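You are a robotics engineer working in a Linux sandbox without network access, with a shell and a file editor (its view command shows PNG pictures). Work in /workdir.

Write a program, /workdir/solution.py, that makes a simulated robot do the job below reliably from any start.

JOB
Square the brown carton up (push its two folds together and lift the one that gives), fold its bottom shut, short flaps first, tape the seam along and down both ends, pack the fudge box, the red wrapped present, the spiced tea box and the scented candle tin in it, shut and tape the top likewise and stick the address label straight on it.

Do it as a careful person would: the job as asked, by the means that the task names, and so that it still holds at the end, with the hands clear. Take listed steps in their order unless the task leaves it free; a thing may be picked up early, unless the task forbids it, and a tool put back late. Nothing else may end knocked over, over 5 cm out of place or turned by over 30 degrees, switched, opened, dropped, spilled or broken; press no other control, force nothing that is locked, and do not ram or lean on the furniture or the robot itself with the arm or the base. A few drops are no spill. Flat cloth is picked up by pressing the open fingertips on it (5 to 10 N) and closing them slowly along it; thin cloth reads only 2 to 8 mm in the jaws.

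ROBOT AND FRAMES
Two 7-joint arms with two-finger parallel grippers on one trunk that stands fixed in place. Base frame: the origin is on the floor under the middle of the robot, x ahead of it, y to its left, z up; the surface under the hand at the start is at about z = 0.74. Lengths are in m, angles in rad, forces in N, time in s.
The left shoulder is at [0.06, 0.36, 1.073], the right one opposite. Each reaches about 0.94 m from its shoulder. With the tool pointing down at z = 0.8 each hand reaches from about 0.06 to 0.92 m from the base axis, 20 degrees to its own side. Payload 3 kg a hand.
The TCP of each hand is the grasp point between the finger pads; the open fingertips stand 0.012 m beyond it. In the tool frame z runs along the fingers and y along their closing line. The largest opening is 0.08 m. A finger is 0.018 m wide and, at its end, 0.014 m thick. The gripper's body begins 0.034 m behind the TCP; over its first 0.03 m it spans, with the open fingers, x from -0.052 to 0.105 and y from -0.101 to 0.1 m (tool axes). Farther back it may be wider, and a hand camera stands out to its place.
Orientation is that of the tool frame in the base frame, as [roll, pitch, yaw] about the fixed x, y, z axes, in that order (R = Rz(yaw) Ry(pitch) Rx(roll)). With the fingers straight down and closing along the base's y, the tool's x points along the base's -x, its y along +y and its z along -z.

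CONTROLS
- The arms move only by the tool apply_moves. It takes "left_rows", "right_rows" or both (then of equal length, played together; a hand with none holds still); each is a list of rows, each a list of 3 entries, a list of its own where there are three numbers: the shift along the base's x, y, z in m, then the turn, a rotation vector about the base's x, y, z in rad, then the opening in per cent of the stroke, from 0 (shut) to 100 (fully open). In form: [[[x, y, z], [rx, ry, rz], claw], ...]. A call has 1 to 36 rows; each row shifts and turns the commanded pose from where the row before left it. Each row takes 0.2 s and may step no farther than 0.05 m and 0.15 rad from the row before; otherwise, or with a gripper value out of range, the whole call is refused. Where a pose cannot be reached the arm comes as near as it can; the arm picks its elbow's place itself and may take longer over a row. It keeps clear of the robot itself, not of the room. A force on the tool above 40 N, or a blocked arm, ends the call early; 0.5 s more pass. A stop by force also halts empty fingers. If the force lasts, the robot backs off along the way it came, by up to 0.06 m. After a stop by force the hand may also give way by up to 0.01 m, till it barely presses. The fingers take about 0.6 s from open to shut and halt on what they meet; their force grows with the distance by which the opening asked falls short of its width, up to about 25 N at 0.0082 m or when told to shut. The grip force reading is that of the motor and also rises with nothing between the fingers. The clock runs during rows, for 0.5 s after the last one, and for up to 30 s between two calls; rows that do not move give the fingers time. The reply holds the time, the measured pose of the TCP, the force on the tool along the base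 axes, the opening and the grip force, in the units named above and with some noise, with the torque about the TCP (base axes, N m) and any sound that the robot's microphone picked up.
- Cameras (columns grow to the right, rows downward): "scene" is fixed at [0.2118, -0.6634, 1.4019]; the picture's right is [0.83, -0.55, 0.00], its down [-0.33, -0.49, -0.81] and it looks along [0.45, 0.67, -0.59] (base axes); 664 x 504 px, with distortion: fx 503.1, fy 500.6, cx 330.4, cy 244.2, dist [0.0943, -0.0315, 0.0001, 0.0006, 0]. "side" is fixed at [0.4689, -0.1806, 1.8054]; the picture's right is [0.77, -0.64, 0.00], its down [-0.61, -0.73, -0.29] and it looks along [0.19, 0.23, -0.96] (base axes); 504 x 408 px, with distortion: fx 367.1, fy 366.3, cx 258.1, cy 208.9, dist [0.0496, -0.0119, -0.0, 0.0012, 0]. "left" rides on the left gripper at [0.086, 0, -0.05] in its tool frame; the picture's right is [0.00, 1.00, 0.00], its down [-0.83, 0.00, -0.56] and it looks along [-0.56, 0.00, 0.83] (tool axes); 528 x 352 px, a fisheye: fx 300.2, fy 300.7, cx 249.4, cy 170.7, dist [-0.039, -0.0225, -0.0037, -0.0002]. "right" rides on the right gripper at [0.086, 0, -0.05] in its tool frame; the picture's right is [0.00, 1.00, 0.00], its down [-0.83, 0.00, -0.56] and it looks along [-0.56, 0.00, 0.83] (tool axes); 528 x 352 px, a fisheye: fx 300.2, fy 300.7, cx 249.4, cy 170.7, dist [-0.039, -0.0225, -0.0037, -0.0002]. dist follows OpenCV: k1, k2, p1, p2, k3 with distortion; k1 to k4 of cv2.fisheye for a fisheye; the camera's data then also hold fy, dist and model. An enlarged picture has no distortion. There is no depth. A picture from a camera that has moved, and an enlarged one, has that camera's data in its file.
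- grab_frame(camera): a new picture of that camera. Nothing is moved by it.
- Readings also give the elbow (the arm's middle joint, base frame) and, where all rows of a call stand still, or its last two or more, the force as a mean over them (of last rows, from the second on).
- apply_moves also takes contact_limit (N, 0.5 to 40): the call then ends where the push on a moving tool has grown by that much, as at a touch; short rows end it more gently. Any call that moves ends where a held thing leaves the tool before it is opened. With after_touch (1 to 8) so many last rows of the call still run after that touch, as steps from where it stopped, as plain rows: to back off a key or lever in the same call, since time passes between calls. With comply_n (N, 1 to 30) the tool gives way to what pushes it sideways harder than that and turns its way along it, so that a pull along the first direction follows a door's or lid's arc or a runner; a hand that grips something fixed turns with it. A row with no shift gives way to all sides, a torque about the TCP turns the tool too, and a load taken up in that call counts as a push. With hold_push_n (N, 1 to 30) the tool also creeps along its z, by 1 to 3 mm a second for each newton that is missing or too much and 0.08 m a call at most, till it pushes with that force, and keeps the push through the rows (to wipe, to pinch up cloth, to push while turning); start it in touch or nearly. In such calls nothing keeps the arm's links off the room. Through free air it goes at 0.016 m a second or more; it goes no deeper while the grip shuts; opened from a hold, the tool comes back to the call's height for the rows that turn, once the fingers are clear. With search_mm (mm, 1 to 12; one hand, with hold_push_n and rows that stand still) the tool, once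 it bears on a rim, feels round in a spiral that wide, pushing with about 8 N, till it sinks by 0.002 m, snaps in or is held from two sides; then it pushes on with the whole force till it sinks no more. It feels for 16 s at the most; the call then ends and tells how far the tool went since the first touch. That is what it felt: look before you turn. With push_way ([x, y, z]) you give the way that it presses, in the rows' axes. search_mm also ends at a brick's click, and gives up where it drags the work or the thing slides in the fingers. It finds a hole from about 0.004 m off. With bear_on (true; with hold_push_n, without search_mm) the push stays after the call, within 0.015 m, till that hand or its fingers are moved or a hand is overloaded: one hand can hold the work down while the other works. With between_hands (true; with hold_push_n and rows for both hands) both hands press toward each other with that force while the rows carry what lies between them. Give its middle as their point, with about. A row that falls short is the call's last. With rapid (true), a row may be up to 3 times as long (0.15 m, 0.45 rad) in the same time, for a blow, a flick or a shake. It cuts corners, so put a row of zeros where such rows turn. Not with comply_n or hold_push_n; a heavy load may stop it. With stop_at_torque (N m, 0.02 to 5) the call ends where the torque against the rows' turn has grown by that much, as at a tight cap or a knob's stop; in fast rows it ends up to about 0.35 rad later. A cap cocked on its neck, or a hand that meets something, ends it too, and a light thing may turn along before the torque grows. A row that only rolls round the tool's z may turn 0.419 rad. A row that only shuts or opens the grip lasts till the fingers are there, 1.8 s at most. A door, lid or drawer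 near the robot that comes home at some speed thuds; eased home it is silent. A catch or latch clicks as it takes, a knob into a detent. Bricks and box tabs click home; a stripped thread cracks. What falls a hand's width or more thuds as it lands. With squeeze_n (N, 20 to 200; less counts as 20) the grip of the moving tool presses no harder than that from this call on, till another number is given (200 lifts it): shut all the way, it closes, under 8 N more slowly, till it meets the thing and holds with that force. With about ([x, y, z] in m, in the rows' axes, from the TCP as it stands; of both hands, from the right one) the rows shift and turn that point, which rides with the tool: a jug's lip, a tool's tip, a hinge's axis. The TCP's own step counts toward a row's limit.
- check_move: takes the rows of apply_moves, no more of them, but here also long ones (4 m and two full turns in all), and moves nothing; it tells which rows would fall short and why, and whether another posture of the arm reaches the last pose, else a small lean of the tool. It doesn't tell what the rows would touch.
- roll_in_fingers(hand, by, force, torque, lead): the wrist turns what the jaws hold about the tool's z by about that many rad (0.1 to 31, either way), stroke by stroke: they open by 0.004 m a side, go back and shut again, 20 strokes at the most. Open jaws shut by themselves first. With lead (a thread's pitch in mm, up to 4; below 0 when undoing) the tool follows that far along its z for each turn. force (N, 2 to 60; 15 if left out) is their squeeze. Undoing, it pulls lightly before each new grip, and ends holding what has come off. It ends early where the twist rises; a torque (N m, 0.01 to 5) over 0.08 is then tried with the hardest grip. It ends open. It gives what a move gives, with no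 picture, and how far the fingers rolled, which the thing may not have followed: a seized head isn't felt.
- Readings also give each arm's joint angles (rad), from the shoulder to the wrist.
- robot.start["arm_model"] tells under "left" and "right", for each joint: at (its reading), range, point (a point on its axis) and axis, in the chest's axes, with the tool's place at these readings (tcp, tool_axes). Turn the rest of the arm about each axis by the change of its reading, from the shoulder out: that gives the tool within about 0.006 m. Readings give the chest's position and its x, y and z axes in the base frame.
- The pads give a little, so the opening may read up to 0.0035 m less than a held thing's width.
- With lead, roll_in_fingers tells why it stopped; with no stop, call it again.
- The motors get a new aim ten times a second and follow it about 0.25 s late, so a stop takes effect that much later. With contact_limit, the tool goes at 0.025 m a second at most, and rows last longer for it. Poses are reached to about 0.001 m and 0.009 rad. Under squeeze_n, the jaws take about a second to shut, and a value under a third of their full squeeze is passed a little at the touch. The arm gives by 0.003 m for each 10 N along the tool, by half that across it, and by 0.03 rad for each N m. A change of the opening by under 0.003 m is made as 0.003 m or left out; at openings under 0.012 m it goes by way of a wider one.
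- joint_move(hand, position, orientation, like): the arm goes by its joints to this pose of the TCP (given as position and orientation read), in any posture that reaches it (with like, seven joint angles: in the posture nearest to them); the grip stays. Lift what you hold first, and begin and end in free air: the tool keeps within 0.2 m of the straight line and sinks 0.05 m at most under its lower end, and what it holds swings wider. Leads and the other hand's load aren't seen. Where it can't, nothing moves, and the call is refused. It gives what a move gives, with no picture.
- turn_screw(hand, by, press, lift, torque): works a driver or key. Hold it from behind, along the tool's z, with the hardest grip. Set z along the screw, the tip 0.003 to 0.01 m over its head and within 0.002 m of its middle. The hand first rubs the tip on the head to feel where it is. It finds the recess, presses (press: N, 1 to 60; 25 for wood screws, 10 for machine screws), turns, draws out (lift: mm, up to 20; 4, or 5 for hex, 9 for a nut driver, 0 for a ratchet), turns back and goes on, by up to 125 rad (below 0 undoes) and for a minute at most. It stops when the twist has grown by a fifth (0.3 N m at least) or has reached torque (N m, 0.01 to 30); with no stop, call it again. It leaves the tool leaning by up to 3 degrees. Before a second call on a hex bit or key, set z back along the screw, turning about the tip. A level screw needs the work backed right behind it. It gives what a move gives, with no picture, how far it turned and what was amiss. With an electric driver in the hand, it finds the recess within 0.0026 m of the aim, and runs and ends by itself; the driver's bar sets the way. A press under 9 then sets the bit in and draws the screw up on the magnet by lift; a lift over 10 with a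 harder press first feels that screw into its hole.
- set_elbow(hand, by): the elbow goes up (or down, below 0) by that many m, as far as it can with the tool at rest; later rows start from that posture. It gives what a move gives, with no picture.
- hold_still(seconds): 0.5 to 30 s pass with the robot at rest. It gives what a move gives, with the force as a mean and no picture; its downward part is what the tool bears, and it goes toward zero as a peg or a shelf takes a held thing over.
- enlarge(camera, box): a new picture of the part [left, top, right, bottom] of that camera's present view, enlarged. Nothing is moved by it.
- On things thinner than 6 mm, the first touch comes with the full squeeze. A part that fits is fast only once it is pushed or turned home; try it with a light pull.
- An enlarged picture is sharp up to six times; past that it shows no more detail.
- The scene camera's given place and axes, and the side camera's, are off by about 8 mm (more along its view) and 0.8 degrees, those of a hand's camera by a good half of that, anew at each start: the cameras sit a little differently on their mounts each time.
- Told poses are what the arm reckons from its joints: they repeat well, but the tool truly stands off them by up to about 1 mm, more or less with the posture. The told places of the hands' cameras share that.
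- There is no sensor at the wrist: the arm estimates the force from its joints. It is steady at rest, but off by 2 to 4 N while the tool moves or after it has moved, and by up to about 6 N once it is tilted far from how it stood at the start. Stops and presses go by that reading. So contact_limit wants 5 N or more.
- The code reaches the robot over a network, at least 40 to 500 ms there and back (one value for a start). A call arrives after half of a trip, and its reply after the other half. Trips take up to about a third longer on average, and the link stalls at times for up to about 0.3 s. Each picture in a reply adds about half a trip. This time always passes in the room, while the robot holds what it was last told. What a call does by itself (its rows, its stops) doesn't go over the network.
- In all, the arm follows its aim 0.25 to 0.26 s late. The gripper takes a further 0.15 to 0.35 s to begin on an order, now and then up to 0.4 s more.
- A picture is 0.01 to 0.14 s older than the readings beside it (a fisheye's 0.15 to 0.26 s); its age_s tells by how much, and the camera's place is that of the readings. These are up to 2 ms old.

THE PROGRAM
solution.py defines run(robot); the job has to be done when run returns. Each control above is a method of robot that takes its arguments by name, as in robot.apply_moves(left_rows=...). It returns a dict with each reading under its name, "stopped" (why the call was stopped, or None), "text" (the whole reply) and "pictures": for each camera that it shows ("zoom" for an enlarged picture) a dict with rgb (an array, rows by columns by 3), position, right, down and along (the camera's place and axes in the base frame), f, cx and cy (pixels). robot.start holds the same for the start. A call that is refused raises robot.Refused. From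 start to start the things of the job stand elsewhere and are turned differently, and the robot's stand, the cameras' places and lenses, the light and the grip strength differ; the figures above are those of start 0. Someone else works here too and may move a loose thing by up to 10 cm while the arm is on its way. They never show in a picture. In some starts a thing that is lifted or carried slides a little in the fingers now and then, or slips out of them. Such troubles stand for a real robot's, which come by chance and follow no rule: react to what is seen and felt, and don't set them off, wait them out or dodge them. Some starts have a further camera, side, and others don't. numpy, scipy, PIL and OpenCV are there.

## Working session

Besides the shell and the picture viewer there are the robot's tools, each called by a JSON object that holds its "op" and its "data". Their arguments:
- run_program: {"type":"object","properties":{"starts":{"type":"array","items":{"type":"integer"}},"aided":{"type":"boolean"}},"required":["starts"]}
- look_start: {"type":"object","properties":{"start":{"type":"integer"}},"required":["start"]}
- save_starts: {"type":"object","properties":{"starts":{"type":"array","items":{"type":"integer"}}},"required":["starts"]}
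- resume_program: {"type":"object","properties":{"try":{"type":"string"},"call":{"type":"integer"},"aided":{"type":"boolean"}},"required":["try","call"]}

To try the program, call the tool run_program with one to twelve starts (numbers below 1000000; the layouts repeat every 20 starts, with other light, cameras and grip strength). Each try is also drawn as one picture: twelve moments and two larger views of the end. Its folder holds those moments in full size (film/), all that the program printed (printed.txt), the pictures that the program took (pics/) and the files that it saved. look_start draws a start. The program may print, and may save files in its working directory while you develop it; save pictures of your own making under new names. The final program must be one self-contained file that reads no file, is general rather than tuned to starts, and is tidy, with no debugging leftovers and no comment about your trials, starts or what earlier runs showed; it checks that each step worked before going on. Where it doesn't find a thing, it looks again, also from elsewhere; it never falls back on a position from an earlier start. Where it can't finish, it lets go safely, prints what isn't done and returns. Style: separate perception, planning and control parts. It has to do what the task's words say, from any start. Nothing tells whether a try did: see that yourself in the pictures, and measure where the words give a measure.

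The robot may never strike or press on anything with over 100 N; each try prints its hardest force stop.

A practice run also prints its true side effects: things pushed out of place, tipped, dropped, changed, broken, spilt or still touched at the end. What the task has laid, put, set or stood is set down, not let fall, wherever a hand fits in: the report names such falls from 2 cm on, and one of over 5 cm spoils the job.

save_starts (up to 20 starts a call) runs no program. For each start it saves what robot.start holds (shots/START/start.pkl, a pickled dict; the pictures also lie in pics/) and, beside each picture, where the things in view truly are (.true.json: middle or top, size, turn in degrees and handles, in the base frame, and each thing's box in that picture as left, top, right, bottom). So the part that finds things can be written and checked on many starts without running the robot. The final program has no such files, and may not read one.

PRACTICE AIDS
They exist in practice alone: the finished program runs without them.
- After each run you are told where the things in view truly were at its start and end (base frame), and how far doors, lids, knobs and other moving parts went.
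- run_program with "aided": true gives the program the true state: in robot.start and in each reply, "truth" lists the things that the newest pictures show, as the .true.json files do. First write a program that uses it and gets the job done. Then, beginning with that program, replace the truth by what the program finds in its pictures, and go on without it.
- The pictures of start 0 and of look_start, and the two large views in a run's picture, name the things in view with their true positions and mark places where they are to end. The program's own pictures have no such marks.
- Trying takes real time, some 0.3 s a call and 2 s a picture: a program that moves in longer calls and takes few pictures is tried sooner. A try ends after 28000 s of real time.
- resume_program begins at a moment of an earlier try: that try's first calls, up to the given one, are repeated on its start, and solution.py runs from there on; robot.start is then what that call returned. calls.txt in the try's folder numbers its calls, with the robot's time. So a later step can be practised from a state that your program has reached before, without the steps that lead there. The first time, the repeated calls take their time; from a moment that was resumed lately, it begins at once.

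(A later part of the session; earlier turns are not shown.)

{"op": "run_program", "data": {"starts": [78,79,80,81,82,83,84,85,86,87,88,89]}}

```text
start 78: the program ran to its end; ended at 787 s after 309 calls; force stops 0; side effects: none; picture: runs/110_start78/film.png
truly, at the start (base frame, m): brown carton middle [0.616, -0.059, 0.742], turned -63.0 degrees; fudge box middle [0.64, 0.199, 0.761], turned 4.0 degrees; brown carton inside top [0.576, -0.079, 0.818], turned -63.0 degrees; red wrapped present middle [0.533, 0.283, 0.763], turned 6.0 degrees; spiced tea box middle [0.633, 0.291, 0.765], turned 9.0 degrees; scented candle tin middle [0.543, 0.189, 0.764], turned -84.0 degrees; address label middle [0.778, 0.179, 0.815], turned -64.0 degrees; brown carton back bottom flap middle [0.605, -0.233, 0.751], turned to 0.0 degrees (shut 90.0, open 0.0); brown carton front bottom flap middle [0.537, -0.099, 0.742], turned to 0.0 degrees (shut 90.0, open 0.0); brown carton left bottom flap middle [0.524, -0.066, 0.748], turned to 0.0 degrees (shut 90.0, open 0.0); brown carton right bottom flap middle [0.624, -0.262, 0.744], turned to -0.0 degrees (shut 90.0, open 0.0); brown carton back wall middle [0.684, -0.192, 0.751], turned to 178.0 degrees (shut 90.0, open 0.0); brown carton left wall middle [0.6, -0.028, 0.748], turned to 2.0 degrees (shut 90.0, open 0.0); brown carton back top flap middle [0.763, -0.152, 0.751], turned to 0.0 degrees (shut 90.0, open 0.0); red tape gun middle [0.625, -0.418, 0.769], turned 10.0 degrees; brown carton front top flap middle [0.695, -0.019, 0.742], turned to 0.0 degrees (shut 90.0, open 0.0)
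truly, at the end (base frame, m): brown carton middle [0.602, -0.014, 0.792], turned -9.0 degrees; fudge box middle [0.658, -0.104, 0.762], turned -102.0 degrees; brown carton inside top [0.59, -0.09, 0.748], turned -9.0 degrees; red wrapped present middle [0.528, -0.08, 0.764], turned -97.0 degrees; spiced tea box middle [0.591, -0.112, 0.762], turned -98.0 degrees; scented candle tin middle [0.601, -0.048, 0.762], turned 177.0 degrees; address label middle [0.6, -0.057, 0.845], turned -99.0 degrees; red tape gun middle [0.628, -0.42, 0.769], turned 10.0 degrees; plywood mat middle [0.588, 0.24, 0.743], turned -84.0 degrees; brown carton back top flap middle [0.591, -0.129, 0.843], turned to 90.2 degrees (shut 90.0, open 0.0); brown carton back wall middle [0.585, -0.167, 0.792], turned to 92.5 degrees (shut 90.0, open 0.0); sponge middle [0.28, 0.588, 0.876]; brown carton left top flap middle [0.521, -0.078, 0.839], turned to 90.0 degrees (shut 90.0, open 0.0); brown carton right top flap middle [0.666, -0.103, 0.839], turned to 90.0 degrees (shut 90.0, open 0.0); brown carton front top flap middle [0.596, -0.052, 0.843], turned to 90.3 degrees (shut 90.0, open 0.0); brown carton left wall middle [0.483, -0.073, 0.792], turned to 87.5 degrees (shut 90.0, open 0.0)
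truly, parts that move: brown carton back bottom flap turns from 90 (shut) to 0 (open) degrees: 0 at the start, -63.2 to 90.3 on the way, 90 at the end; brown carton front bottom flap turns from 90 (shut) to 0 (open) degrees: 0 at the start, -79 to 90.3 on the way, 90 at the end; brown carton left bottom flap turns from 90 (shut) to 0 (open) degrees: 0 at the start, 0 to 124.6 on the way, 89.7 at the end; brown carton right bottom flap turns from 90 (shut) to 0 (open) degrees: -0 at the start, -0 to 122.5 on the way, 89.7 at the end; brown carton back wall turns from 90 (shut) to 0 (open) degrees: 178 at the start, 45.1 to 178 on the way, 92.5 at the end; brown carton left wall turns from 90 (shut) to 0 (open) degrees: 2 at the start, 2 to 134.9 on the way, 87.5 at the end; brown carton back top flap turns from 90 (shut) to 0 (open) degrees: 0 at the start, -62.9 to 90.3 on the way, 90.2 at the end; brown carton front top flap turns from 90 (shut) to 0 (open) degrees: 0 at the start, -79.2 to 90.3 on the way, 90.3 at the end
The carton is packed, taped and labelled.

start 79: the program ran to its end; ended at 610 s after 251 calls; force stops 0; side effects: none; picture: runs/110_start79/film.png
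truly, at the start (base frame, m): brown carton middle [0.664, -0.072, 0.742], turned -104.0 degrees; fudge box middle [0.627, 0.199, 0.761], turned -2.0 degrees; brown carton inside top [0.62, -0.061, 0.818], turned -104.0 degrees; red wrapped present middle [0.529, 0.293, 0.763], turned 0.0 degrees; spiced tea box middle [0.629, 0.291, 0.765], turned 3.0 degrees; scented candle tin middle [0.529, 0.199, 0.764], turned -90.0 degrees; address label middle [0.733, 0.211, 0.815], turned -89.0 degrees; plywood mat middle [0.579, 0.245, 0.743], turned -90.0 degrees; brown carton back bottom flap middle [0.54, -0.195, 0.751], turned to 0.0 degrees (shut 90.0, open 0.0); brown carton right bottom flap middle [0.535, -0.23, 0.744], turned to -0.0 degrees (shut 90.0, open 0.0); brown carton back wall middle [0.626, -0.218, 0.751], turned to 178.0 degrees (shut 90.0, open 0.0); brown carton right wall middle [0.618, -0.252, 0.744], turned to 2.0 degrees (shut 90.0, open 0.0); label feeder middle [0.759, 0.212, 0.777], turned -89.0 degrees; brown carton front bottom flap middle [0.577, -0.05, 0.742], turned to 0.0 degrees (shut 90.0, open 0.0); brown carton left bottom flap middle [0.59, -0.017, 0.748], turned to 0.0 degrees (shut 90.0, open 0.0); brown carton back top flap middle [0.712, -0.24, 0.751], turned to 0.0 degrees (shut 90.0, open 0.0)
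truly, at the end (base frame, m): brown carton middle [0.595, -0.013, 0.792], turned -10.0 degrees; fudge box middle [0.65, -0.1, 0.762], turned -102.0 degrees; brown carton inside top [0.582, -0.088, 0.748], turned -10.0 degrees; red wrapped present middle [0.52, -0.078, 0.764], turned -99.0 degrees; spiced tea box middle [0.563, 0.28, 0.765], turned -21.0 degrees; scented candle tin middle [0.529, 0.199, 0.764], turned -90.0 degrees; address label middle [0.733, 0.211, 0.815], turned -89.0 degrees; brown carton back top flap middle [0.57, -0.198, 0.861], turned to -61.8 degrees (shut 90.0, open 0.0); red tape gun middle [0.625, -0.417, 0.769], turned 11.0 degrees; plywood mat middle [0.579, 0.245, 0.743], turned -90.0 degrees; brown carton back wall middle [0.576, -0.165, 0.792], turned to 92.5 degrees (shut 90.0, open 0.0); brown carton front top flap middle [0.601, 0.02, 0.861], turned to -61.7 degrees (shut 90.0, open 0.0); sponge middle [0.28, 0.588, 0.876]; brown carton left top flap middle [0.44, -0.066, 0.855], turned to -66.0 degrees (shut 90.0, open 0.0); label feeder middle [0.759, 0.212, 0.777], turned -89.0 degrees; brown carton right top flap middle [0.73, -0.112, 0.855], turned to -65.1 degrees (shut 90.0, open 0.0)
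truly, parts that move: brown carton back bottom flap turns from 90 (shut) to 0 (open) degrees: 0 at the start, -62.5 to 90.3 on the way, 90.2 at the end; brown carton right bottom flap turns from 90 (shut) to 0 (open) degrees: -0 at the start, -0 to 123.5 on the way, 89.9 at the end; brown carton back wall turns from 90 (shut) to 0 (open) degrees: 178 at the start, 45.5 to 178 on the way, 92.5 at the end; brown carton right wall turns from 90 (shut) to 0 (open) degrees: 2 at the start, 2 to 134.5 on the way, 87.5 at the end; brown carton front bottom flap turns from 90 (shut) to 0 (open) degrees: 0 at the start, -78.7 to 90.3 on the way, 90.2 at the end; brown carton left bottom flap turns from 90 (shut) to 0 (open) degrees: 0 at the start, 0 to 124.2 on the way, 89.9 at the end; brown carton back top flap turns from 90 (shut) to 0 (open) degrees: 0 at the start, -62 to 2.3 on the way, -61.8 at the end; brown carton left wall turns from 90 (shut) to 0 (open) degrees: 2 at the start, 2 to 134.5 on the way, 87.5 at the end
Trouble: the spiced tea box was missed
Fault: the spiced tea box is not in the carton
Trouble: the spiced tea box does not stay in place
Fault: the spiced tea box is not in the carton
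Trouble: the spiced tea box does not stay in place
Fault: the spiced tea box is not in the carton
Stopped: the spiced tea box is not in the carton.
Not done: pack the spiced tea box, pack the scented candle tin, shut and tape the top, stick the label on, put the tape gun back.

start 80: the program ran to its end; ended at 569 s after 287 calls; force stops 0; side effects: none; picture: runs/110_start80/film.png
truly, at the start (base frame, m): brown carton middle [0.653, -0.055, 0.742], turned -70.0 degrees; fudge box middle [0.62, 0.207, 0.761], turned -6.0 degrees; brown carton inside top [0.611, -0.071, 0.818], turned -70.0 degrees; red wrapped present middle [0.528, 0.307, 0.763], turned -4.0 degrees; spiced tea box middle [0.628, 0.299, 0.765], turned -1.0 degrees; scented candle tin middle [0.522, 0.213, 0.764], turned -94.0 degrees; address label middle [0.736, 0.219, 0.815], turned -101.0 degrees; brown carton back bottom flap middle [0.622, -0.227, 0.751], turned to 0.0 degrees (shut 90.0, open 0.0); plywood mat middle [0.575, 0.256, 0.743], turned -94.0 degrees; brown carton front bottom flap middle [0.57, -0.086, 0.742], turned to 0.0 degrees (shut 90.0, open 0.0); brown carton right bottom flap middle [0.638, -0.258, 0.744], turned to -0.0 degrees (shut 90.0, open 0.0); brown carton left bottom flap middle [0.561, -0.052, 0.748], turned to 0.0 degrees (shut 90.0, open 0.0); brown carton back wall middle [0.705, -0.196, 0.751], turned to 178.0 degrees (shut 90.0, open 0.0); brown carton right wall middle [0.718, -0.229, 0.744], turned to 2.0 degrees (shut 90.0, open 0.0); label feeder middle [0.761, 0.214, 0.777], turned -101.0 degrees; brown carton left wall middle [0.641, -0.022, 0.748], turned to 2.0 degrees (shut 90.0, open 0.0)
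truly, at the end (base frame, m): brown carton middle [0.63, -0.007, 0.866], turned 170.0 degrees; fudge box middle [0.62, 0.207, 0.761], turned -6.0 degrees; brown carton inside top [0.617, -0.083, 0.911], turned 170.0 degrees; red wrapped present middle [0.528, 0.307, 0.763], turned -4.0 degrees; spiced tea box middle [0.628, 0.299, 0.765], turned -1.0 degrees; scented candle tin middle [0.522, 0.213, 0.764], turned -94.0 degrees; address label middle [0.736, 0.219, 0.815], turned -101.0 degrees; brown carton back bottom flap middle [0.602, -0.134, 0.947], turned to 39.0 degrees (shut 90.0, open 0.0); brown carton back wall middle [0.598, -0.158, 0.866], turned to 92.3 degrees (shut 90.0, open 0.0); plywood mat middle [0.575, 0.256, 0.743], turned -94.0 degrees; brown carton right bottom flap middle [0.541, -0.072, 0.914], turned to 88.3 degrees (shut 90.0, open 0.0); brown carton left bottom flap middle [0.687, -0.094, 0.914], turned to 88.3 degrees (shut 90.0, open 0.0); brown carton front bottom flap middle [0.626, -0.031, 0.947], turned to 39.2 degrees (shut 90.0, open 0.0); brown carton right wall middle [0.504, -0.064, 0.866], turned to 87.7 degrees (shut 90.0, open 0.0); brown carton back top flap middle [0.599, -0.157, 0.778], turned to 1.2 degrees (shut 90.0, open 0.0); sponge middle [0.28, 0.588, 0.876]
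truly, parts that move: brown carton back bottom flap turns from 90 (shut) to 0 (open) degrees: 0 at the start, -62.4 to 90.3 on the way, 39 at the end; brown carton front bottom flap turns from 90 (shut) to 0 (open) degrees: 0 at the start, -79.2 to 90.3 on the way, 39.2 at the end; brown carton right bottom flap turns from 90 (shut) to 0 (open) degrees: -0 at the start, -0 to 123.5 on the way, 88.3 at the end; brown carton left bottom flap turns from 90 (shut) to 0 (open) degrees: 0 at the start, 0 to 125.3 on the way, 88.3 at the end; brown carton back wall turns from 90 (shut) to 0 (open) degrees: 178 at the start, 45 to 178 on the way, 92.3 at the end; brown carton right wall turns from 90 (shut) to 0 (open) degrees: 2 at the start, 2 to 135 on the way, 87.7 at the end; brown carton left wall turns from 90 (shut) to 0 (open) degrees: 2 at the start, 2 to 135 on the way, 87.7 at the end; brown carton left top flap turns from 90 (shut) to 0 (open) degrees: 0 at the start, 0 to 1.3 on the way, 1.3 at the end
Trouble: stopped in row 11 (right hand): the held thing left the tool; the commanded pose is now the measured one
Fault: the flaps did not stay shut
Trouble: a pose was out of reach
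Fault: the tape gun does not lie in its place
Trouble: a pose was out of reach
Fault: the tape gun does not lie in its place
Trouble: a pose was out of reach
Fault: the tape gun does not lie in its place
Trouble: a pose was out of reach
Fault: the tape gun does not lie in its place
Trouble: a pose was out of reach
Fault: the tape gun does not lie in its place
Trouble: a pose was out of reach
Fault: the tape gun does not lie in its place
Trouble: a pose was out of reach
Fault: the tape gun does not lie in its place
Stopped: the tape gun does not lie in its place.
Not done: shut and tape the bottom, turn the carton over, open the top, pack the fudge box, pack the red wrapped present, pack the spiced tea box, pack the scented candle tin, shut and tape the top, stick the label on, put the tape gun back.

start 81: the program ran to its end; ended at 820 s after 342 calls; force stops 0; side effects: none; picture: runs/110_start81/film.png
truly, at the start (base frame, m): brown carton middle [0.631, -0.094, 0.742], turned -76.0 degrees; fudge box middle [0.65, 0.204, 0.761], turned 5.0 degrees; brown carton inside top [0.588, -0.105, 0.818], turned -76.0 degrees; red wrapped present middle [0.54, 0.284, 0.763], turned 7.0 degrees; spiced tea box middle [0.64, 0.295, 0.765], turned 10.0 degrees; scented candle tin middle [0.552, 0.191, 0.764], turned -83.0 degrees; address label middle [0.764, 0.203, 0.815], turned -104.0 degrees; brown carton back wall middle [0.667, -0.24, 0.751], turned to 178.0 degrees (shut 90.0, open 0.0); brown carton back bottom flap middle [0.581, -0.261, 0.751], turned to 0.0 degrees (shut 90.0, open 0.0); brown carton front bottom flap middle [0.545, -0.115, 0.742], turned to 0.0 degrees (shut 90.0, open 0.0); brown carton left bottom flap middle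 [0.54, -0.08, 0.748], turned to 0.0 degrees (shut 90.0, open 0.0); brown carton left wall middle [0.623, -0.06, 0.748], turned to 2.0 degrees (shut 90.0, open 0.0); brown carton right bottom flap middle [0.593, -0.294, 0.744], turned to -0.0 degrees (shut 90.0, open 0.0); plywood mat middle [0.596, 0.243, 0.743], turned -83.0 degrees; brown carton back top flap middle [0.753, -0.218, 0.751], turned to 0.0 degrees (shut 90.0, open 0.0); brown carton front top flap middle [0.718, -0.073, 0.742], turned to 0.0 degrees (shut 90.0, open 0.0)
truly, at the end (base frame, m): brown carton middle [0.594, -0.013, 0.792], turned -7.0 degrees; fudge box middle [0.653, -0.099, 0.762], turned -98.0 degrees; brown carton inside top [0.584, -0.089, 0.748], turned -7.0 degrees; spiced tea box middle [0.585, -0.112, 0.762], turned -97.0 degrees; scented candle tin middle [0.593, -0.045, 0.762], turned -170.0 degrees; address label middle [0.59, -0.055, 0.845], turned -97.0 degrees; red tape gun middle [0.65, -0.42, 0.769], turned 9.0 degrees; plywood mat middle [0.596, 0.243, 0.743], turned -83.0 degrees; brown carton back top flap middle [0.586, -0.128, 0.843], turned to 90.2 degrees (shut 90.0, open 0.0); brown carton back wall middle [0.581, -0.166, 0.792], turned to 92.5 degrees (shut 90.0, open 0.0); sponge middle [0.28, 0.588, 0.876]; brown carton left top flap middle [0.515, -0.079, 0.839], turned to 90.0 degrees (shut 90.0, open 0.0); brown carton right top flap middle [0.66, -0.101, 0.839], turned to 90.0 degrees (shut 90.0, open 0.0); brown carton front top flap middle [0.589, -0.051, 0.843], turned to 90.3 degrees (shut 90.0, open 0.0); brown carton left wall middle [0.477, -0.075, 0.792], turned to 87.5 degrees (shut 90.0, open 0.0); label feeder middle [0.789, 0.197, 0.777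], turned -104.0 degrees
truly, parts that move: brown carton back wall turns from 90 (shut) to 0 (open) degrees: 178 at the start, 45 to 178 on the way, 92.5 at the end; brown carton back bottom flap turns from 90 (shut) to 0 (open) degrees: 0 at the start, -62.6 to 90.3 on the way, 90 at the end; brown carton front bottom flap turns from 90 (shut) to 0 (open) degrees: 0 at the start, -78.2 to 90.3 on the way, 90 at the end; brown carton left bottom flap turns from 90 (shut) to 0 (open) degrees: 0 at the start, 0 to 125.8 on the way, 89.7 at the end; brown carton left wall turns from 90 (shut) to 0 (open) degrees: 2 at the start, 2 to 135 on the way, 87.5 at the end; brown carton right bottom flap turns from 90 (shut) to 0 (open) degrees: -0 at the start, -0 to 121.9 on the way, 89.7 at the end; brown carton back top flap turns from 90 (shut) to 0 (open) degrees: 0 at the start, -61.9 to 90.3 on the way, 90.2 at the end; brown carton front top flap turns from 90 (shut) to 0 (open) degrees: 0 at the start, -78.7 to 90.3 on the way, 90.3 at the end
Trouble: stopped in row 3 (left hand): the held thing left the tool; the commanded pose is now the measured one
Fault: the scented candle tin is not in the carton
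The carton is packed, taped and labelled.

start 82: the program ran to its end; ended at 704 s after 309 calls; force stops 0; side effects: none; picture: runs/110_start82/film.png
truly, at the start (base frame, m): brown carton middle [0.658, -0.061, 0.742], turned -83.0 degrees; fudge box middle [0.624, 0.208, 0.761], turned -3.0 degrees; brown carton inside top [0.614, -0.066, 0.818], turned -83.0 degrees; red wrapped present middle [0.529, 0.304, 0.763], turned -1.0 degrees; spiced tea box middle [0.629, 0.3, 0.765], turned 2.0 degrees; scented candle tin middle [0.527, 0.21, 0.764], turned -91.0 degrees; address label middle [0.76, 0.195, 0.815], turned -74.0 degrees; plywood mat middle [0.578, 0.255, 0.743], turned -91.0 degrees; brown carton back bottom flap middle [0.587, -0.22, 0.751], turned to 0.0 degrees (shut 90.0, open 0.0); brown carton right bottom flap middle [0.595, -0.255, 0.744], turned to -0.0 degrees (shut 90.0, open 0.0); brown carton back wall middle [0.675, -0.21, 0.751], turned to 178.0 degrees (shut 90.0, open 0.0); brown carton front bottom flap middle [0.57, -0.071, 0.742], turned to 0.0 degrees (shut 90.0, open 0.0); brown carton right wall middle [0.679, -0.245, 0.744], turned to 2.0 degrees (shut 90.0, open 0.0); brown carton left bottom flap middle [0.57, -0.036, 0.748], turned to 0.0 degrees (shut 90.0, open 0.0); label feeder middle [0.785, 0.202, 0.777], turned -74.0 degrees; brown carton left wall middle [0.654, -0.026, 0.748], turned to 2.0 degrees (shut 90.0, open 0.0)
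truly, at the end (base frame, m): brown carton middle [0.601, -0.014, 0.792], turned -9.0 degrees; fudge box middle [0.659, -0.104, 0.762], turned -99.0 degrees; brown carton inside top [0.589, -0.09, 0.748], turned -9.0 degrees; red wrapped present middle [0.528, -0.084, 0.764], turned -101.0 degrees; spiced tea box middle [0.59, -0.114, 0.762], turned -98.0 degrees; scented candle tin middle [0.599, -0.047, 0.762], turned 169.0 degrees; address label middle [0.598, -0.056, 0.845], turned -99.0 degrees; plywood mat middle [0.578, 0.255, 0.743], turned -91.0 degrees; red tape gun middle [0.657, -0.4, 0.769], turned 9.0 degrees; brown carton back top flap middle [0.589, -0.129, 0.843], turned to 90.2 degrees (shut 90.0, open 0.0); brown carton back wall middle [0.583, -0.167, 0.792], turned to 92.5 degrees (shut 90.0, open 0.0); sponge middle [0.28, 0.588, 0.876]; brown carton left top flap middle [0.519, -0.077, 0.839], turned to 90.0 degrees (shut 90.0, open 0.0); brown carton right top flap middle [0.664, -0.103, 0.839], turned to 90.0 degrees (shut 90.0, open 0.0); brown carton front top flap middle [0.595, -0.052, 0.843], turned to 90.3 degrees (shut 90.0, open 0.0); label feeder middle [0.785, 0.202, 0.777], turned -74.0 degrees
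truly, parts that move: brown carton back bottom flap turns from 90 (shut) to 0 (open) degrees: 0 at the start, -62.1 to 90.3 on the way, 90 at the end; brown carton right bottom flap turns from 90 (shut) to 0 (open) degrees: -0 at the start, -0 to 123.9 on the way, 89.7 at the end; brown carton back wall turns from 90 (shut) to 0 (open) degrees: 178 at the start, 45 to 178 on the way, 92.5 at the end; brown carton front bottom flap turns from 90 (shut) to 0 (open) degrees: 0 at the start, -78.6 to 90.3 on the way, 90 at the end; brown carton right wall turns from 90 (shut) to 0 (open) degrees: 2 at the start, 2 to 135 on the way, 87.5 at the end; brown carton left bottom flap turns from 90 (shut) to 0 (open) degrees: 0 at the start, 0 to 122.3 on the way, 89.7 at the end; brown carton left wall turns from 90 (shut) to 0 (open) degrees: 2 at the start, 2 to 135 on the way, 87.5 at the end; brown carton right top flap turns from 90 (shut) to 0 (open) degrees: -0 at the start, -65.6 to 124.3 on the way, 90 at the end
The carton is packed, taped and labelled.

start 83: the program ran to its end; ended at 863 s after 317 calls; force stops 0; side effects: none; picture: runs/110_start83/film.png
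truly, at the start (base frame, m): brown carton middle [0.643, -0.071, 0.742], turned -95.0 degrees; fudge box middle [0.635, 0.199, 0.761], turned -9.0 degrees; brown carton inside top [0.599, -0.067, 0.818], turned -95.0 degrees; red wrapped present middle [0.549, 0.305, 0.763], turned -7.0 degrees; spiced tea box middle [0.648, 0.29, 0.765], turned -4.0 degrees; scented candle tin middle [0.538, 0.212, 0.764], turned -97.0 degrees; address label middle [0.771, 0.196, 0.815], turned -85.0 degrees; plywood mat middle [0.593, 0.251, 0.743], turned -97.0 degrees; brown carton back wall middle [0.63, -0.22, 0.751], turned to 178.0 degrees (shut 90.0, open 0.0); brown carton back bottom flap middle [0.542, -0.212, 0.751], turned to 0.0 degrees (shut 90.0, open 0.0); brown carton right wall middle [0.627, -0.255, 0.744], turned to 2.0 degrees (shut 90.0, open 0.0); brown carton right bottom flap middle [0.543, -0.248, 0.744], turned to -0.0 degrees (shut 90.0, open 0.0); brown carton front bottom flap middle [0.555, -0.063, 0.742], turned to 0.0 degrees (shut 90.0, open 0.0); brown carton back top flap middle [0.719, -0.228, 0.751], turned to 0.0 degrees (shut 90.0, open 0.0); brown carton left wall middle [0.646, -0.036, 0.748], turned to 2.0 degrees (shut 90.0, open 0.0); brown carton left bottom flap middle [0.562, -0.028, 0.748], turned to 0.0 degrees (shut 90.0, open 0.0)
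truly, at the end (base frame, m): brown carton middle [0.594, -0.006, 0.792], turned -7.0 degrees; fudge box middle [0.651, -0.093, 0.762], turned -98.0 degrees; brown carton inside top [0.584, -0.082, 0.748], turned -7.0 degrees; scented candle tin middle [0.593, -0.038, 0.762], turned 165.0 degrees; address label middle [0.591, -0.048, 0.845], turned -97.0 degrees; plywood mat middle [0.593, 0.251, 0.743], turned -97.0 degrees; red tape gun middle [0.649, -0.414, 0.769], turned 10.0 degrees; brown carton back top flap middle [0.585, -0.121, 0.843], turned to 90.2 degrees (shut 90.0, open 0.0); brown carton back wall middle [0.58, -0.159, 0.792], turned to 92.5 degrees (shut 90.0, open 0.0); sponge middle [0.28, 0.588, 0.876]; brown carton left top flap middle [0.514, -0.072, 0.839], turned to 90.0 degrees (shut 90.0, open 0.0); brown carton right top flap middle [0.66, -0.093, 0.839], turned to 90.0 degrees (shut 90.0, open 0.0); brown carton front top flap middle [0.589, -0.044, 0.843], turned to 90.3 degrees (shut 90.0, open 0.0); brown carton left wall middle [0.476, -0.069, 0.792], turned to 87.5 degrees (shut 90.0, open 0.0); label feeder middle [0.796, 0.198, 0.777], turned -85.0 degrees; brown carton back bottom flap middle [0.585, -0.121, 0.742], turned to 90.0 degrees (shut 90.0, open 0.0)
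truly, parts that move: brown carton back wall turns from 90 (shut) to 0 (open) degrees: 178 at the start, 45 to 178 on the way, 92.5 at the end; brown carton back bottom flap turns from 90 (shut) to 0 (open) degrees: 0 at the start, -62.1 to 90.3 on the way, 90 at the end; brown carton right wall turns from 90 (shut) to 0 (open) degrees: 2 at the start, 2 to 135 on the way, 87.5 at the end; brown carton right bottom flap turns from 90 (shut) to 0 (open) degrees: -0 at the start, -0 to 122.4 on the way, 89.7 at the end; brown carton front bottom flap turns from 90 (shut) to 0 (open) degrees: 0 at the start, -78.4 to 90.3 on the way, 90 at the end; brown carton back top flap turns from 90 (shut) to 0 (open) degrees: 0 at the start, -63.2 to 90.3 on the way, 90.2 at the end; brown carton left wall turns from 90 (shut) to 0 (open) degrees: 2 at the start, 2 to 135 on the way, 87.5 at the end; brown carton left bottom flap turns from 90 (shut) to 0 (open) degrees: 0 at the start, 0 to 124.1 on the way, 89.7 at the end
The carton is packed, taped and labelled.

start 84: the program ran to its end; ended at 757 s after 336 calls; force stops 0; side effects: none; picture: runs/110_start84/film.png
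truly, at the start (base frame, m): brown carton middle [0.634, -0.049, 0.742], turned -101.0 degrees; fudge box middle [0.63, 0.202, 0.761], turned -14.0 degrees; brown carton inside top [0.59, -0.041, 0.818], turned -101.0 degrees; red wrapped present middle [0.553, 0.314, 0.763], turned -12.0 degrees; spiced tea box middle [0.651, 0.292, 0.765], turned -9.0 degrees; scented candle tin middle [0.534, 0.222, 0.764], turned -102.0 degrees; address label middle [0.763, 0.218, 0.815], turned -95.0 degrees; plywood mat middle [0.592, 0.257, 0.743], turned -102.0 degrees; brown carton back wall middle [0.604, -0.196, 0.751], turned to 178.0 degrees (shut 90.0, open 0.0); brown carton back top flap middle [0.691, -0.214, 0.751], turned to 0.0 degrees (shut 90.0, open 0.0); brown carton right wall middle [0.597, -0.231, 0.744], turned to 2.0 degrees (shut 90.0, open 0.0); brown carton right top flap middle [0.681, -0.247, 0.744], turned to -0.0 degrees (shut 90.0, open 0.0); brown carton back bottom flap middle [0.517, -0.179, 0.751], turned to 0.0 degrees (shut 90.0, open 0.0); brown carton right bottom flap middle [0.514, -0.214, 0.744], turned to -0.0 degrees (shut 90.0, open 0.0); red tape gun middle [0.652, -0.407, 0.769], turned 9.0 degrees; brown carton front top flap middle [0.721, -0.067, 0.742], turned to 0.0 degrees (shut 90.0, open 0.0)
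truly, at the end (base frame, m): brown carton middle [0.596, -0.01, 0.792], turned -8.0 degrees; fudge box middle [0.654, -0.099, 0.762], turned -98.0 degrees; brown carton inside top [0.586, -0.086, 0.748], turned -8.0 degrees; red wrapped present middle [0.524, -0.079, 0.764], turned -97.0 degrees; spiced tea box middle [0.586, -0.11, 0.762], turned -99.0 degrees; scented candle tin middle [0.595, -0.042, 0.762], turned 161.0 degrees; address label middle [0.593, -0.05, 0.845], turned -98.0 degrees; plywood mat middle [0.592, 0.257, 0.743], turned -102.0 degrees; red tape gun middle [0.653, -0.408, 0.769], turned 8.0 degrees; brown carton back top flap middle [0.587, -0.125, 0.843], turned to 90.2 degrees (shut 90.0, open 0.0); brown carton back wall middle [0.582, -0.163, 0.792], turned to 92.5 degrees (shut 90.0, open 0.0); sponge middle [0.28, 0.588, 0.876]; brown carton left top flap middle [0.516, -0.075, 0.839], turned to 90.0 degrees (shut 90.0, open 0.0); brown carton right top flap middle [0.662, -0.098, 0.839], turned to 90.0 degrees (shut 90.0, open 0.0); brown carton front top flap middle [0.591, -0.048, 0.843], turned to 90.3 degrees (shut 90.0, open 0.0); label feeder middle [0.789, 0.216, 0.777], turned -95.0 degrees
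truly, parts that move: brown carton back wall turns from 90 (shut) to 0 (open) degrees: 178 at the start, 45.7 to 178 on the way, 92.5 at the end; brown carton back top flap turns from 90 (shut) to 0 (open) degrees: 0 at the start, -61.3 to 90.3 on the way, 90.2 at the end; brown carton right wall turns from 90 (shut) to 0 (open) degrees: 2 at the start, 2 to 134.3 on the way, 87.5 at the end; brown carton right top flap turns from 90 (shut) to 0 (open) degrees: -0 at the start, -65.3 to 124 on the way, 90 at the end; brown carton back bottom flap turns from 90 (shut) to 0 (open) degrees: 0 at the start, -62.8 to 90.3 on the way, 90 at the end; brown carton right bottom flap turns from 90 (shut) to 0 (open) degrees: -0 at the start, -0 to 122.7 on the way, 89.7 at the end; brown carton front top flap turns from 90 (shut) to 0 (open) degrees: 0 at the start, -79.1 to 90.3 on the way, 90.3 at the end; brown carton left bottom flap turns from 90 (shut) to 0 (open) degrees: 0 at the start, 0 to 124.1 on the way, 89.7 at the end
Trouble: stopped in row 3 (left hand): the held thing left the tool; the commanded pose is now the measured one
Fault: the fudge box is not in the carton
The carton is packed, taped and labelled.

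start 85: the program ran to its end; ended at 997 s after 416 calls; force stops 1, the hardest at 40 N; side effects: none; picture: runs/110_start85/film.png
truly, at the start (base frame, m): brown carton middle [0.651, -0.068, 0.742], turned -91.0 degrees; fudge box middle [0.633, 0.206, 0.761], turned 1.0 degrees; brown carton inside top [0.606, -0.067, 0.818], turned -91.0 degrees; red wrapped present middle [0.53, 0.295, 0.763], turned 3.0 degrees; spiced tea box middle [0.63, 0.298, 0.765], turned 6.0 degrees; scented candle tin middle [0.535, 0.201, 0.764], turned -87.0 degrees; address label middle [0.74, 0.207, 0.815], turned -93.0 degrees; plywood mat middle [0.582, 0.249, 0.743], turned -87.0 degrees; brown carton back wall middle [0.649, -0.218, 0.751], turned to 178.0 degrees (shut 90.0, open 0.0); brown carton right wall middle [0.648, -0.253, 0.744], turned to 2.0 degrees (shut 90.0, open 0.0); brown carton back top flap middle [0.737, -0.219, 0.751], turned to 0.0 degrees (shut 90.0, open 0.0); brown carton back bottom flap middle [0.56, -0.217, 0.751], turned to 0.0 degrees (shut 90.0, open 0.0); brown carton right bottom flap middle [0.563, -0.252, 0.744], turned to -0.0 degrees (shut 90.0, open 0.0); red tape gun middle [0.653, -0.401, 0.769], turned 10.0 degrees; brown carton front top flap middle [0.74, -0.069, 0.742], turned to 0.0 degrees (shut 90.0, open 0.0); sponge middle [0.28, 0.588, 0.876]
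truly, at the end (base frame, m): brown carton middle [0.598, -0.011, 0.792], turned -9.0 degrees; fudge box middle [0.653, -0.099, 0.762], turned -100.0 degrees; brown carton inside top [0.587, -0.087, 0.748], turned -9.0 degrees; red wrapped present middle [0.522, -0.08, 0.764], turned -101.0 degrees; spiced tea box middle [0.584, -0.109, 0.762], turned -98.0 degrees; scented candle tin middle [0.594, -0.044, 0.762], turned 174.0 degrees; address label middle [0.595, -0.052, 0.845], turned -98.0 degrees; plywood mat middle [0.582, 0.249, 0.743], turned -87.0 degrees; red tape gun middle [0.655, -0.401, 0.769], turned 10.0 degrees; brown carton back top flap middle [0.582, -0.126, 0.843], turned to 90.2 degrees (shut 90.0, open 0.0); brown carton back wall middle [0.576, -0.163, 0.792], turned to 90.5 degrees (shut 90.0, open 0.0); sponge middle [0.28, 0.588, 0.876]; brown carton left top flap middle [0.514, -0.076, 0.839], turned to 90.0 degrees (shut 90.0, open 0.0); brown carton right top flap middle [0.66, -0.099, 0.839], turned to 90.0 degrees (shut 90.0, open 0.0); label feeder middle [0.766, 0.206, 0.777], turned -93.0 degrees; brown carton front top flap middle [0.592, -0.049, 0.843], turned to 90.3 degrees (shut 90.0, open 0.0)
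truly, parts that move: brown carton back wall turns from 90 (shut) to 0 (open) degrees: 178 at the start, 45 to 178 on the way, 90.5 at the end; brown carton right wall turns from 90 (shut) to 0 (open) degrees: 2 at the start, 2 to 135 on the way, 89.5 at the end; brown carton back top flap turns from 90 (shut) to 0 (open) degrees: 0 at the start, -62.7 to 90.3 on the way, 90.2 at the end; brown carton back bottom flap turns from 90 (shut) to 0 (open) degrees: 0 at the start, -62.4 to 90.3 on the way, 90 at the end; brown carton right bottom flap turns from 90 (shut) to 0 (open) degrees: -0 at the start, -0 to 122.8 on the way, 89.7 at the end; brown carton front top flap turns from 90 (shut) to 0 (open) degrees: 0 at the start, -78.8 to 90.3 on the way, 90.3 at the end; brown carton left bottom flap turns from 90 (shut) to 0 (open) degrees: 0 at the start, 0 to 124.7 on the way, 89.7 at the end; brown carton left wall turns from 90 (shut) to 0 (open) degrees: 2 at the start, 2 to 135 on the way, 89.5 at the end
Trouble: stopped in row 5 (right hand): the held thing left the tool; the commanded pose is now the measured one
Fault: the flaps did not stay shut
Trouble: stopped in row 17 (right hand): the held thing left the tool; the commanded pose is now the measured one
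Fault: the tape gun does not lie in its place
Trouble: stopped in row 3 (right hand): the force on the tool passed its limit at 40 N (the readings are from after the stop); the commanded pose is now the measured one
Fault: the tape gun does not lie in its place
The carton is packed, taped and labelled.

start 86: the program ran to its end; ended at 719 s after 310 calls; force stops 0; side effects: none; picture: runs/110_start86/film.png
truly, at the start (base frame, m): brown carton middle [0.644, -0.047, 0.742], turned -76.0 degrees; fudge box middle [0.637, 0.201, 0.761], turned -9.0 degrees; brown carton inside top [0.601, -0.058, 0.818], turned -76.0 degrees; red wrapped present middle [0.55, 0.305, 0.763], turned -7.0 degrees; spiced tea box middle [0.65, 0.292, 0.765], turned -4.0 degrees; scented candle tin middle [0.54, 0.212, 0.764], turned -97.0 degrees; address label middle [0.765, 0.223, 0.815], turned -107.0 degrees; brown carton back bottom flap middle [0.593, -0.214, 0.751], turned to 0.0 degrees (shut 90.0, open 0.0); brown carton front bottom flap middle [0.558, -0.068, 0.742], turned to 0.0 degrees (shut 90.0, open 0.0); plywood mat middle [0.595, 0.252, 0.743], turned -97.0 degrees; brown carton left bottom flap middle [0.553, -0.033, 0.748], turned to 0.0 degrees (shut 90.0, open 0.0); brown carton right bottom flap middle [0.605, -0.247, 0.744], turned to -0.0 degrees (shut 90.0, open 0.0); brown carton back wall middle [0.679, -0.193, 0.751], turned to 178.0 degrees (shut 90.0, open 0.0); brown carton left wall middle [0.636, -0.013, 0.748], turned to 2.0 degrees (shut 90.0, open 0.0); brown carton right wall middle [0.687, -0.228, 0.744], turned to 2.0 degrees (shut 90.0, open 0.0); brown carton back top flap middle [0.765, -0.172, 0.751], turned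 to 0.0 degrees (shut 90.0, open 0.0)
truly, at the end (base frame, m): brown carton middle [0.6, -0.008, 0.792], turned -8.0 degrees; fudge box middle [0.658, -0.097, 0.762], turned -99.0 degrees; brown carton inside top [0.588, -0.084, 0.748], turned -8.0 degrees; spiced tea box middle [0.589, -0.106, 0.762], turned -98.0 degrees; address label middle [0.594, -0.049, 0.845], turned -98.0 degrees; plywood mat middle [0.595, 0.252, 0.743], turned -97.0 degrees; red tape gun middle [0.651, -0.414, 0.769], turned 6.0 degrees; brown carton back top flap middle [0.589, -0.123, 0.843], turned to 90.2 degrees (shut 90.0, open 0.0); brown carton back wall middle [0.584, -0.161, 0.792], turned to 92.5 degrees (shut 90.0, open 0.0); sponge middle [0.28, 0.588, 0.876]; brown carton left top flap middle [0.519, -0.072, 0.839], turned to 90.0 degrees (shut 90.0, open 0.0); brown carton right top flap middle [0.664, -0.097, 0.839], turned to 90.0 degrees (shut 90.0, open 0.0); label feeder middle [0.79, 0.215, 0.777], turned -107.0 degrees; brown carton front top flap middle [0.594, -0.046, 0.843], turned to 90.3 degrees (shut 90.0, open 0.0); brown carton left wall middle [0.481, -0.069, 0.792], turned to 87.5 degrees (shut 90.0, open 0.0); brown carton back bottom flap middle [0.589, -0.123, 0.742], turned to 90.0 degrees (shut 90.0, open 0.0)
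truly, parts that move: brown carton back bottom flap turns from 90 (shut) to 0 (open) degrees: 0 at the start, -62.4 to 90.3 on the way, 90 at the end; brown carton front bottom flap turns from 90 (shut) to 0 (open) degrees: 0 at the start, -79.3 to 90.3 on the way, 90 at the end; brown carton left bottom flap turns from 90 (shut) to 0 (open) degrees: 0 at the start, 0 to 124.8 on the way, 89.7 at the end; brown carton right bottom flap turns from 90 (shut) to 0 (open) degrees: -0 at the start, -0 to 124.3 on the way, 89.7 at the end; brown carton back wall turns from 90 (shut) to 0 (open) degrees: 178 at the start, 45 to 178 on the way, 92.5 at the end; brown carton left wall turns from 90 (shut) to 0 (open) degrees: 2 at the start, 2 to 135 on the way, 87.5 at the end; brown carton right wall turns from 90 (shut) to 0 (open) degrees: 2 at the start, 2 to 135 on the way, 87.5 at the end; brown carton back top flap turns from 90 (shut) to 0 (open) degrees: 0 at the start, -62.8 to 90.3 on the way, 90.2 at the end
The carton is packed, taped and labelled.

start 87: the program ran to its end; ended at 770 s after 310 calls; force stops 0; side effects: none; picture: runs/110_start87/film.png
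truly, at the start (base frame, m): brown carton middle [0.673, -0.056, 0.742], turned -60.0 degrees; fudge box middle [0.624, 0.205, 0.761], turned 0.0 degrees; brown carton inside top [0.634, -0.079, 0.818], turned -60.0 degrees; red wrapped present middle [0.523, 0.296, 0.763], turned 2.0 degrees; spiced tea box middle [0.623, 0.297, 0.765], turned 5.0 degrees; scented candle tin middle [0.526, 0.202, 0.764], turned -88.0 degrees; address label middle [0.752, 0.214, 0.815], turned -68.0 degrees; plywood mat middle [0.575, 0.249, 0.743], turned -88.0 degrees; brown carton left bottom flap middle [0.581, -0.069, 0.748], turned to 0.0 degrees (shut 90.0, open 0.0); brown carton front bottom flap middle [0.596, -0.101, 0.742], turned to 0.0 degrees (shut 90.0, open 0.0); brown carton back bottom flap middle [0.671, -0.231, 0.751], turned to 0.0 degrees (shut 90.0, open 0.0); sponge middle [0.28, 0.588, 0.876]; brown carton right bottom flap middle [0.692, -0.259, 0.744], turned to -0.0 degrees (shut 90.0, open 0.0); brown carton left wall middle [0.655, -0.026, 0.748], turned to 2.0 degrees (shut 90.0, open 0.0); label feeder middle [0.776, 0.223, 0.777], turned -68.0 degrees; brown carton back wall middle [0.748, -0.186, 0.751], turned to 178.0 degrees (shut 90.0, open 0.0)
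truly, at the end (base frame, m): brown carton middle [0.597, -0.011, 0.792], turned -10.0 degrees; fudge box middle [0.655, -0.102, 0.762], turned -99.0 degrees; brown carton inside top [0.585, -0.086, 0.748], turned -10.0 degrees; red wrapped present middle [0.524, -0.078, 0.764], turned -98.0 degrees; spiced tea box middle [0.585, -0.109, 0.763], turned -99.0 degrees; scented candle tin middle [0.594, -0.043, 0.762], turned 172.0 degrees; address label middle [0.593, -0.051, 0.845], turned -100.0 degrees; plywood mat middle [0.575, 0.249, 0.743], turned -88.0 degrees; red tape gun middle [0.651, -0.419, 0.769], turned 9.0 degrees; brown carton back top flap middle [0.585, -0.125, 0.843], turned to 90.2 degrees (shut 90.0, open 0.0); brown carton back wall middle [0.578, -0.163, 0.792], turned to 92.5 degrees (shut 90.0, open 0.0); sponge middle [0.28, 0.588, 0.876]; brown carton left top flap middle [0.515, -0.073, 0.839], turned to 90.0 degrees (shut 90.0, open 0.0); brown carton right top flap middle [0.66, -0.1, 0.839], turned to 90.0 degrees (shut 90.0, open 0.0); label feeder middle [0.776, 0.223, 0.777], turned -69.0 degrees; brown carton front top flap middle [0.591, -0.048, 0.843], turned to 90.3 degrees (shut 90.0, open 0.0)
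truly, parts that move: brown carton left bottom flap turns from 90 (shut) to 0 (open) degrees: 0 at the start, 0 to 124.3 on the way, 89.7 at the end; brown carton front bottom flap turns from 90 (shut) to 0 (open) degrees: 0 at the start, -79.1 to 90.3 on the way, 90 at the end; brown carton back bottom flap turns from 90 (shut) to 0 (open) degrees: 0 at the start, -63.1 to 90.3 on the way, 90 at the end; brown carton right bottom flap turns from 90 (shut) to 0 (open) degrees: -0 at the start, -0 to 123.2 on the way, 89.7 at the end; brown carton left wall turns from 90 (shut) to 0 (open) degrees: 2 at the start, 2 to 134.6 on the way, 87.5 at the end; brown carton back wall turns from 90 (shut) to 0 (open) degrees: 178 at the start, 45.4 to 178 on the way, 92.5 at the end; brown carton left top flap turns from 90 (shut) to 0 (open) degrees: 0 at the start, -65.7 to 124.6 on the way, 90 at the end; brown carton front top flap turns from 90 (shut) to 0 (open) degrees: 0 at the start, -79.4 to 90.3 on the way, 90.3 at the end
The carton is packed, taped and labelled.

start 88: the program ran to its end; ended at 713 s after 311 calls; force stops 0; side effects: none; picture: runs/110_start88/film.png
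truly, at the start (base frame, m): brown carton middle [0.659, -0.052, 0.742], turned -84.0 degrees; fudge box middle [0.627, 0.199, 0.761], turned -2.0 degrees; brown carton inside top [0.614, -0.057, 0.818], turned -84.0 degrees; red wrapped present middle [0.529, 0.293, 0.763], turned 0.0 degrees; spiced tea box middle [0.629, 0.291, 0.765], turned 3.0 degrees; scented candle tin middle [0.529, 0.199, 0.764], turned -90.0 degrees; address label middle [0.772, 0.226, 0.815], turned -72.0 degrees; plywood mat middle [0.579, 0.245, 0.743], turned -90.0 degrees; brown carton back wall middle [0.675, -0.201, 0.751], turned to 178.0 degrees (shut 90.0, open 0.0); brown carton back bottom flap middle [0.587, -0.21, 0.751], turned to 0.0 degrees (shut 90.0, open 0.0); brown carton right wall middle [0.679, -0.236, 0.744], turned to 2.0 degrees (shut 90.0, open 0.0); brown carton right bottom flap middle [0.595, -0.245, 0.744], turned to -0.0 degrees (shut 90.0, open 0.0); brown carton back top flap middle [0.764, -0.191, 0.751], turned to 0.0 degrees (shut 90.0, open 0.0); brown carton right top flap middle [0.764, -0.226, 0.744], turned to -0.0 degrees (shut 90.0, open 0.0); red tape gun middle [0.654, -0.4, 0.769], turned 7.0 degrees; brown carton front bottom flap middle [0.57, -0.061, 0.742], turned to 0.0 degrees (shut 90.0, open 0.0)
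truly, at the end (base frame, m): brown carton middle [0.595, -0.014, 0.792], turned -9.0 degrees; fudge box middle [0.653, -0.104, 0.762], turned -98.0 degrees; brown carton inside top [0.583, -0.089, 0.748], turned -9.0 degrees; red wrapped present middle [0.52, -0.082, 0.764], turned -98.0 degrees; spiced tea box middle [0.583, -0.11, 0.762], turned -98.0 degrees; scented candle tin middle [0.595, -0.046, 0.762], turned 169.0 degrees; address label middle [0.593, -0.057, 0.845], turned -99.0 degrees; plywood mat middle [0.579, 0.245, 0.743], turned -90.0 degrees; red tape gun middle [0.656, -0.4, 0.769], turned 7.0 degrees; brown carton back top flap middle [0.584, -0.129, 0.843], turned to 90.2 degrees (shut 90.0, open 0.0); brown carton back wall middle [0.578, -0.166, 0.792], turned to 92.5 degrees (shut 90.0, open 0.0); sponge middle [0.28, 0.588, 0.876]; brown carton left top flap middle [0.514, -0.077, 0.839], turned to 90.0 degrees (shut 90.0, open 0.0); brown carton right top flap middle [0.659, -0.103, 0.839], turned to 90.0 degrees (shut 90.0, open 0.0); brown carton front top flap middle [0.589, -0.051, 0.843], turned to 90.3 degrees (shut 90.0, open 0.0); label feeder middle [0.796, 0.234, 0.777], turned -72.0 degrees
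truly, parts that move: brown carton back wall turns from 90 (shut) to 0 (open) degrees: 178 at the start, 45 to 178 on the way, 92.5 at the end; brown carton back bottom flap turns from 90 (shut) to 0 (open) degrees: 0 at the start, -62.3 to 90.3 on the way, 90 at the end; brown carton right wall turns from 90 (shut) to 0 (open) degrees: 2 at the start, 2 to 135 on the way, 87.5 at the end; brown carton right bottom flap turns from 90 (shut) to 0 (open) degrees: -0 at the start, -0 to 123.1 on the way, 89.7 at the end; brown carton back top flap turns from 90 (shut) to 0 (open) degrees: 0 at the start, -61.9 to 90.3 on the way, 90.2 at the end; brown carton right top flap turns from 90 (shut) to 0 (open) degrees: -0 at the start, -65 to 124 on the way, 90 at the end; brown carton front bottom flap turns from 90 (shut) to 0 (open) degrees: 0 at the start, -79.2 to 90.3 on the way, 90 at the end; brown carton left bottom flap turns from 90 (shut) to 0 (open) degrees: 0 at the start, 0 to 125.7 on the way, 89.7 at the end
The carton is packed, taped and labelled.

start 89: the program ran to its end; ended at 928 s after 356 calls; force stops 0; side effects: none; picture: runs/110_start89/film.png
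truly, at the start (base frame, m): brown carton middle [0.624, -0.055, 0.742], turned -90.0 degrees; fudge box middle [0.627, 0.199, 0.761], turned -2.0 degrees; brown carton inside top [0.579, -0.055, 0.818], turned -90.0 degrees; red wrapped present middle [0.529, 0.293, 0.763], turned 0.0 degrees; spiced tea box middle [0.629, 0.291, 0.765], turned 3.0 degrees; scented candle tin middle [0.529, 0.199, 0.764], turned -90.0 degrees; address label middle [0.753, 0.21, 0.815], turned -90.0 degrees; plywood mat middle [0.579, 0.245, 0.743], turned -90.0 degrees; brown carton back wall middle [0.624, -0.205, 0.751], turned to 178.0 degrees (shut 90.0, open 0.0); label feeder middle [0.779, 0.21, 0.777], turned -90.0 degrees; brown carton right wall middle [0.624, -0.24, 0.744], turned to 2.0 degrees (shut 90.0, open 0.0); brown carton back top flap middle [0.713, -0.205, 0.751], turned to 0.0 degrees (shut 90.0, open 0.0); brown carton back bottom flap middle [0.535, -0.205, 0.751], turned to 0.0 degrees (shut 90.0, open 0.0); brown carton right top flap middle [0.709, -0.24, 0.744], turned to -0.0 degrees (shut 90.0, open 0.0); brown carton right bottom flap middle [0.539, -0.24, 0.744], turned to -0.0 degrees (shut 90.0, open 0.0); brown carton left wall middle [0.624, -0.02, 0.748], turned to 2.0 degrees (shut 90.0, open 0.0)
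truly, at the end (base frame, m): brown carton middle [0.595, -0.016, 0.792], turned -9.0 degrees; fudge box middle [0.648, -0.108, 0.762], turned -100.0 degrees; brown carton inside top [0.583, -0.092, 0.748], turned -9.0 degrees; red wrapped present middle [0.519, -0.083, 0.764], turned -100.0 degrees; spiced tea box middle [0.581, -0.115, 0.763], turned -99.0 degrees; scented candle tin middle [0.593, -0.05, 0.762], turned 170.0 degrees; address label middle [0.591, -0.057, 0.845], turned -99.0 degrees; plywood mat middle [0.579, 0.245, 0.743], turned -90.0 degrees; red tape gun middle [0.65, -0.419, 0.769], turned 10.0 degrees; brown carton back top flap middle [0.582, -0.131, 0.843], turned to 90.2 degrees (shut 90.0, open 0.0); brown carton back wall middle [0.575, -0.168, 0.792], turned to 92.1 degrees (shut 90.0, open 0.0); brown carton left top flap middle [0.513, -0.079, 0.839], turned to 90.0 degrees (shut 90.0, open 0.0); sponge middle [0.28, 0.588, 0.876]; brown carton right top flap middle [0.658, -0.106, 0.839], turned to 90.0 degrees (shut 90.0, open 0.0); label feeder middle [0.779, 0.21, 0.777], turned -90.0 degrees; brown carton front top flap middle [0.589, -0.054, 0.843], turned to 90.3 degrees (shut 90.0, open 0.0)
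truly, parts that move: brown carton back wall turns from 90 (shut) to 0 (open) degrees: 178 at the start, 45.3 to 178 on the way, 92.1 at the end; brown carton right wall turns from 90 (shut) to 0 (open) degrees: 2 at the start, 2 to 134.7 on the way, 87.9 at the end; brown carton back top flap turns from 90 (shut) to 0 (open) degrees: 0 at the start, -63.7 to 90.3 on the way, 90.2 at the end; brown carton back bottom flap turns from 90 (shut) to 0 (open) degrees: 0 at the start, -62.4 to 90.3 on the way, 90 at the end; brown carton right top flap turns from 90 (shut) to 0 (open) degrees: -0 at the start, -66.7 to 123.4 on the way, 90 at the end; brown carton right bottom flap turns from 90 (shut) to 0 (open) degrees: -0 at the start, -0 to 123.2 on the way, 89.7 at the end; brown carton left wall turns from 90 (shut) to 0 (open) degrees: 2 at the start, 2 to 134.7 on the way, 87.9 at the end; brown carton left bottom flap turns from 90 (shut) to 0 (open) degrees: 0 at the start, 0 to 123.1 on the way, 89.7 at the end
Trouble: stopped in row 4 (right hand): the held thing left the tool; the commanded pose is now the measured one
Fault: the flaps did not stay shut
The carton is packed, taped and labelled.
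```

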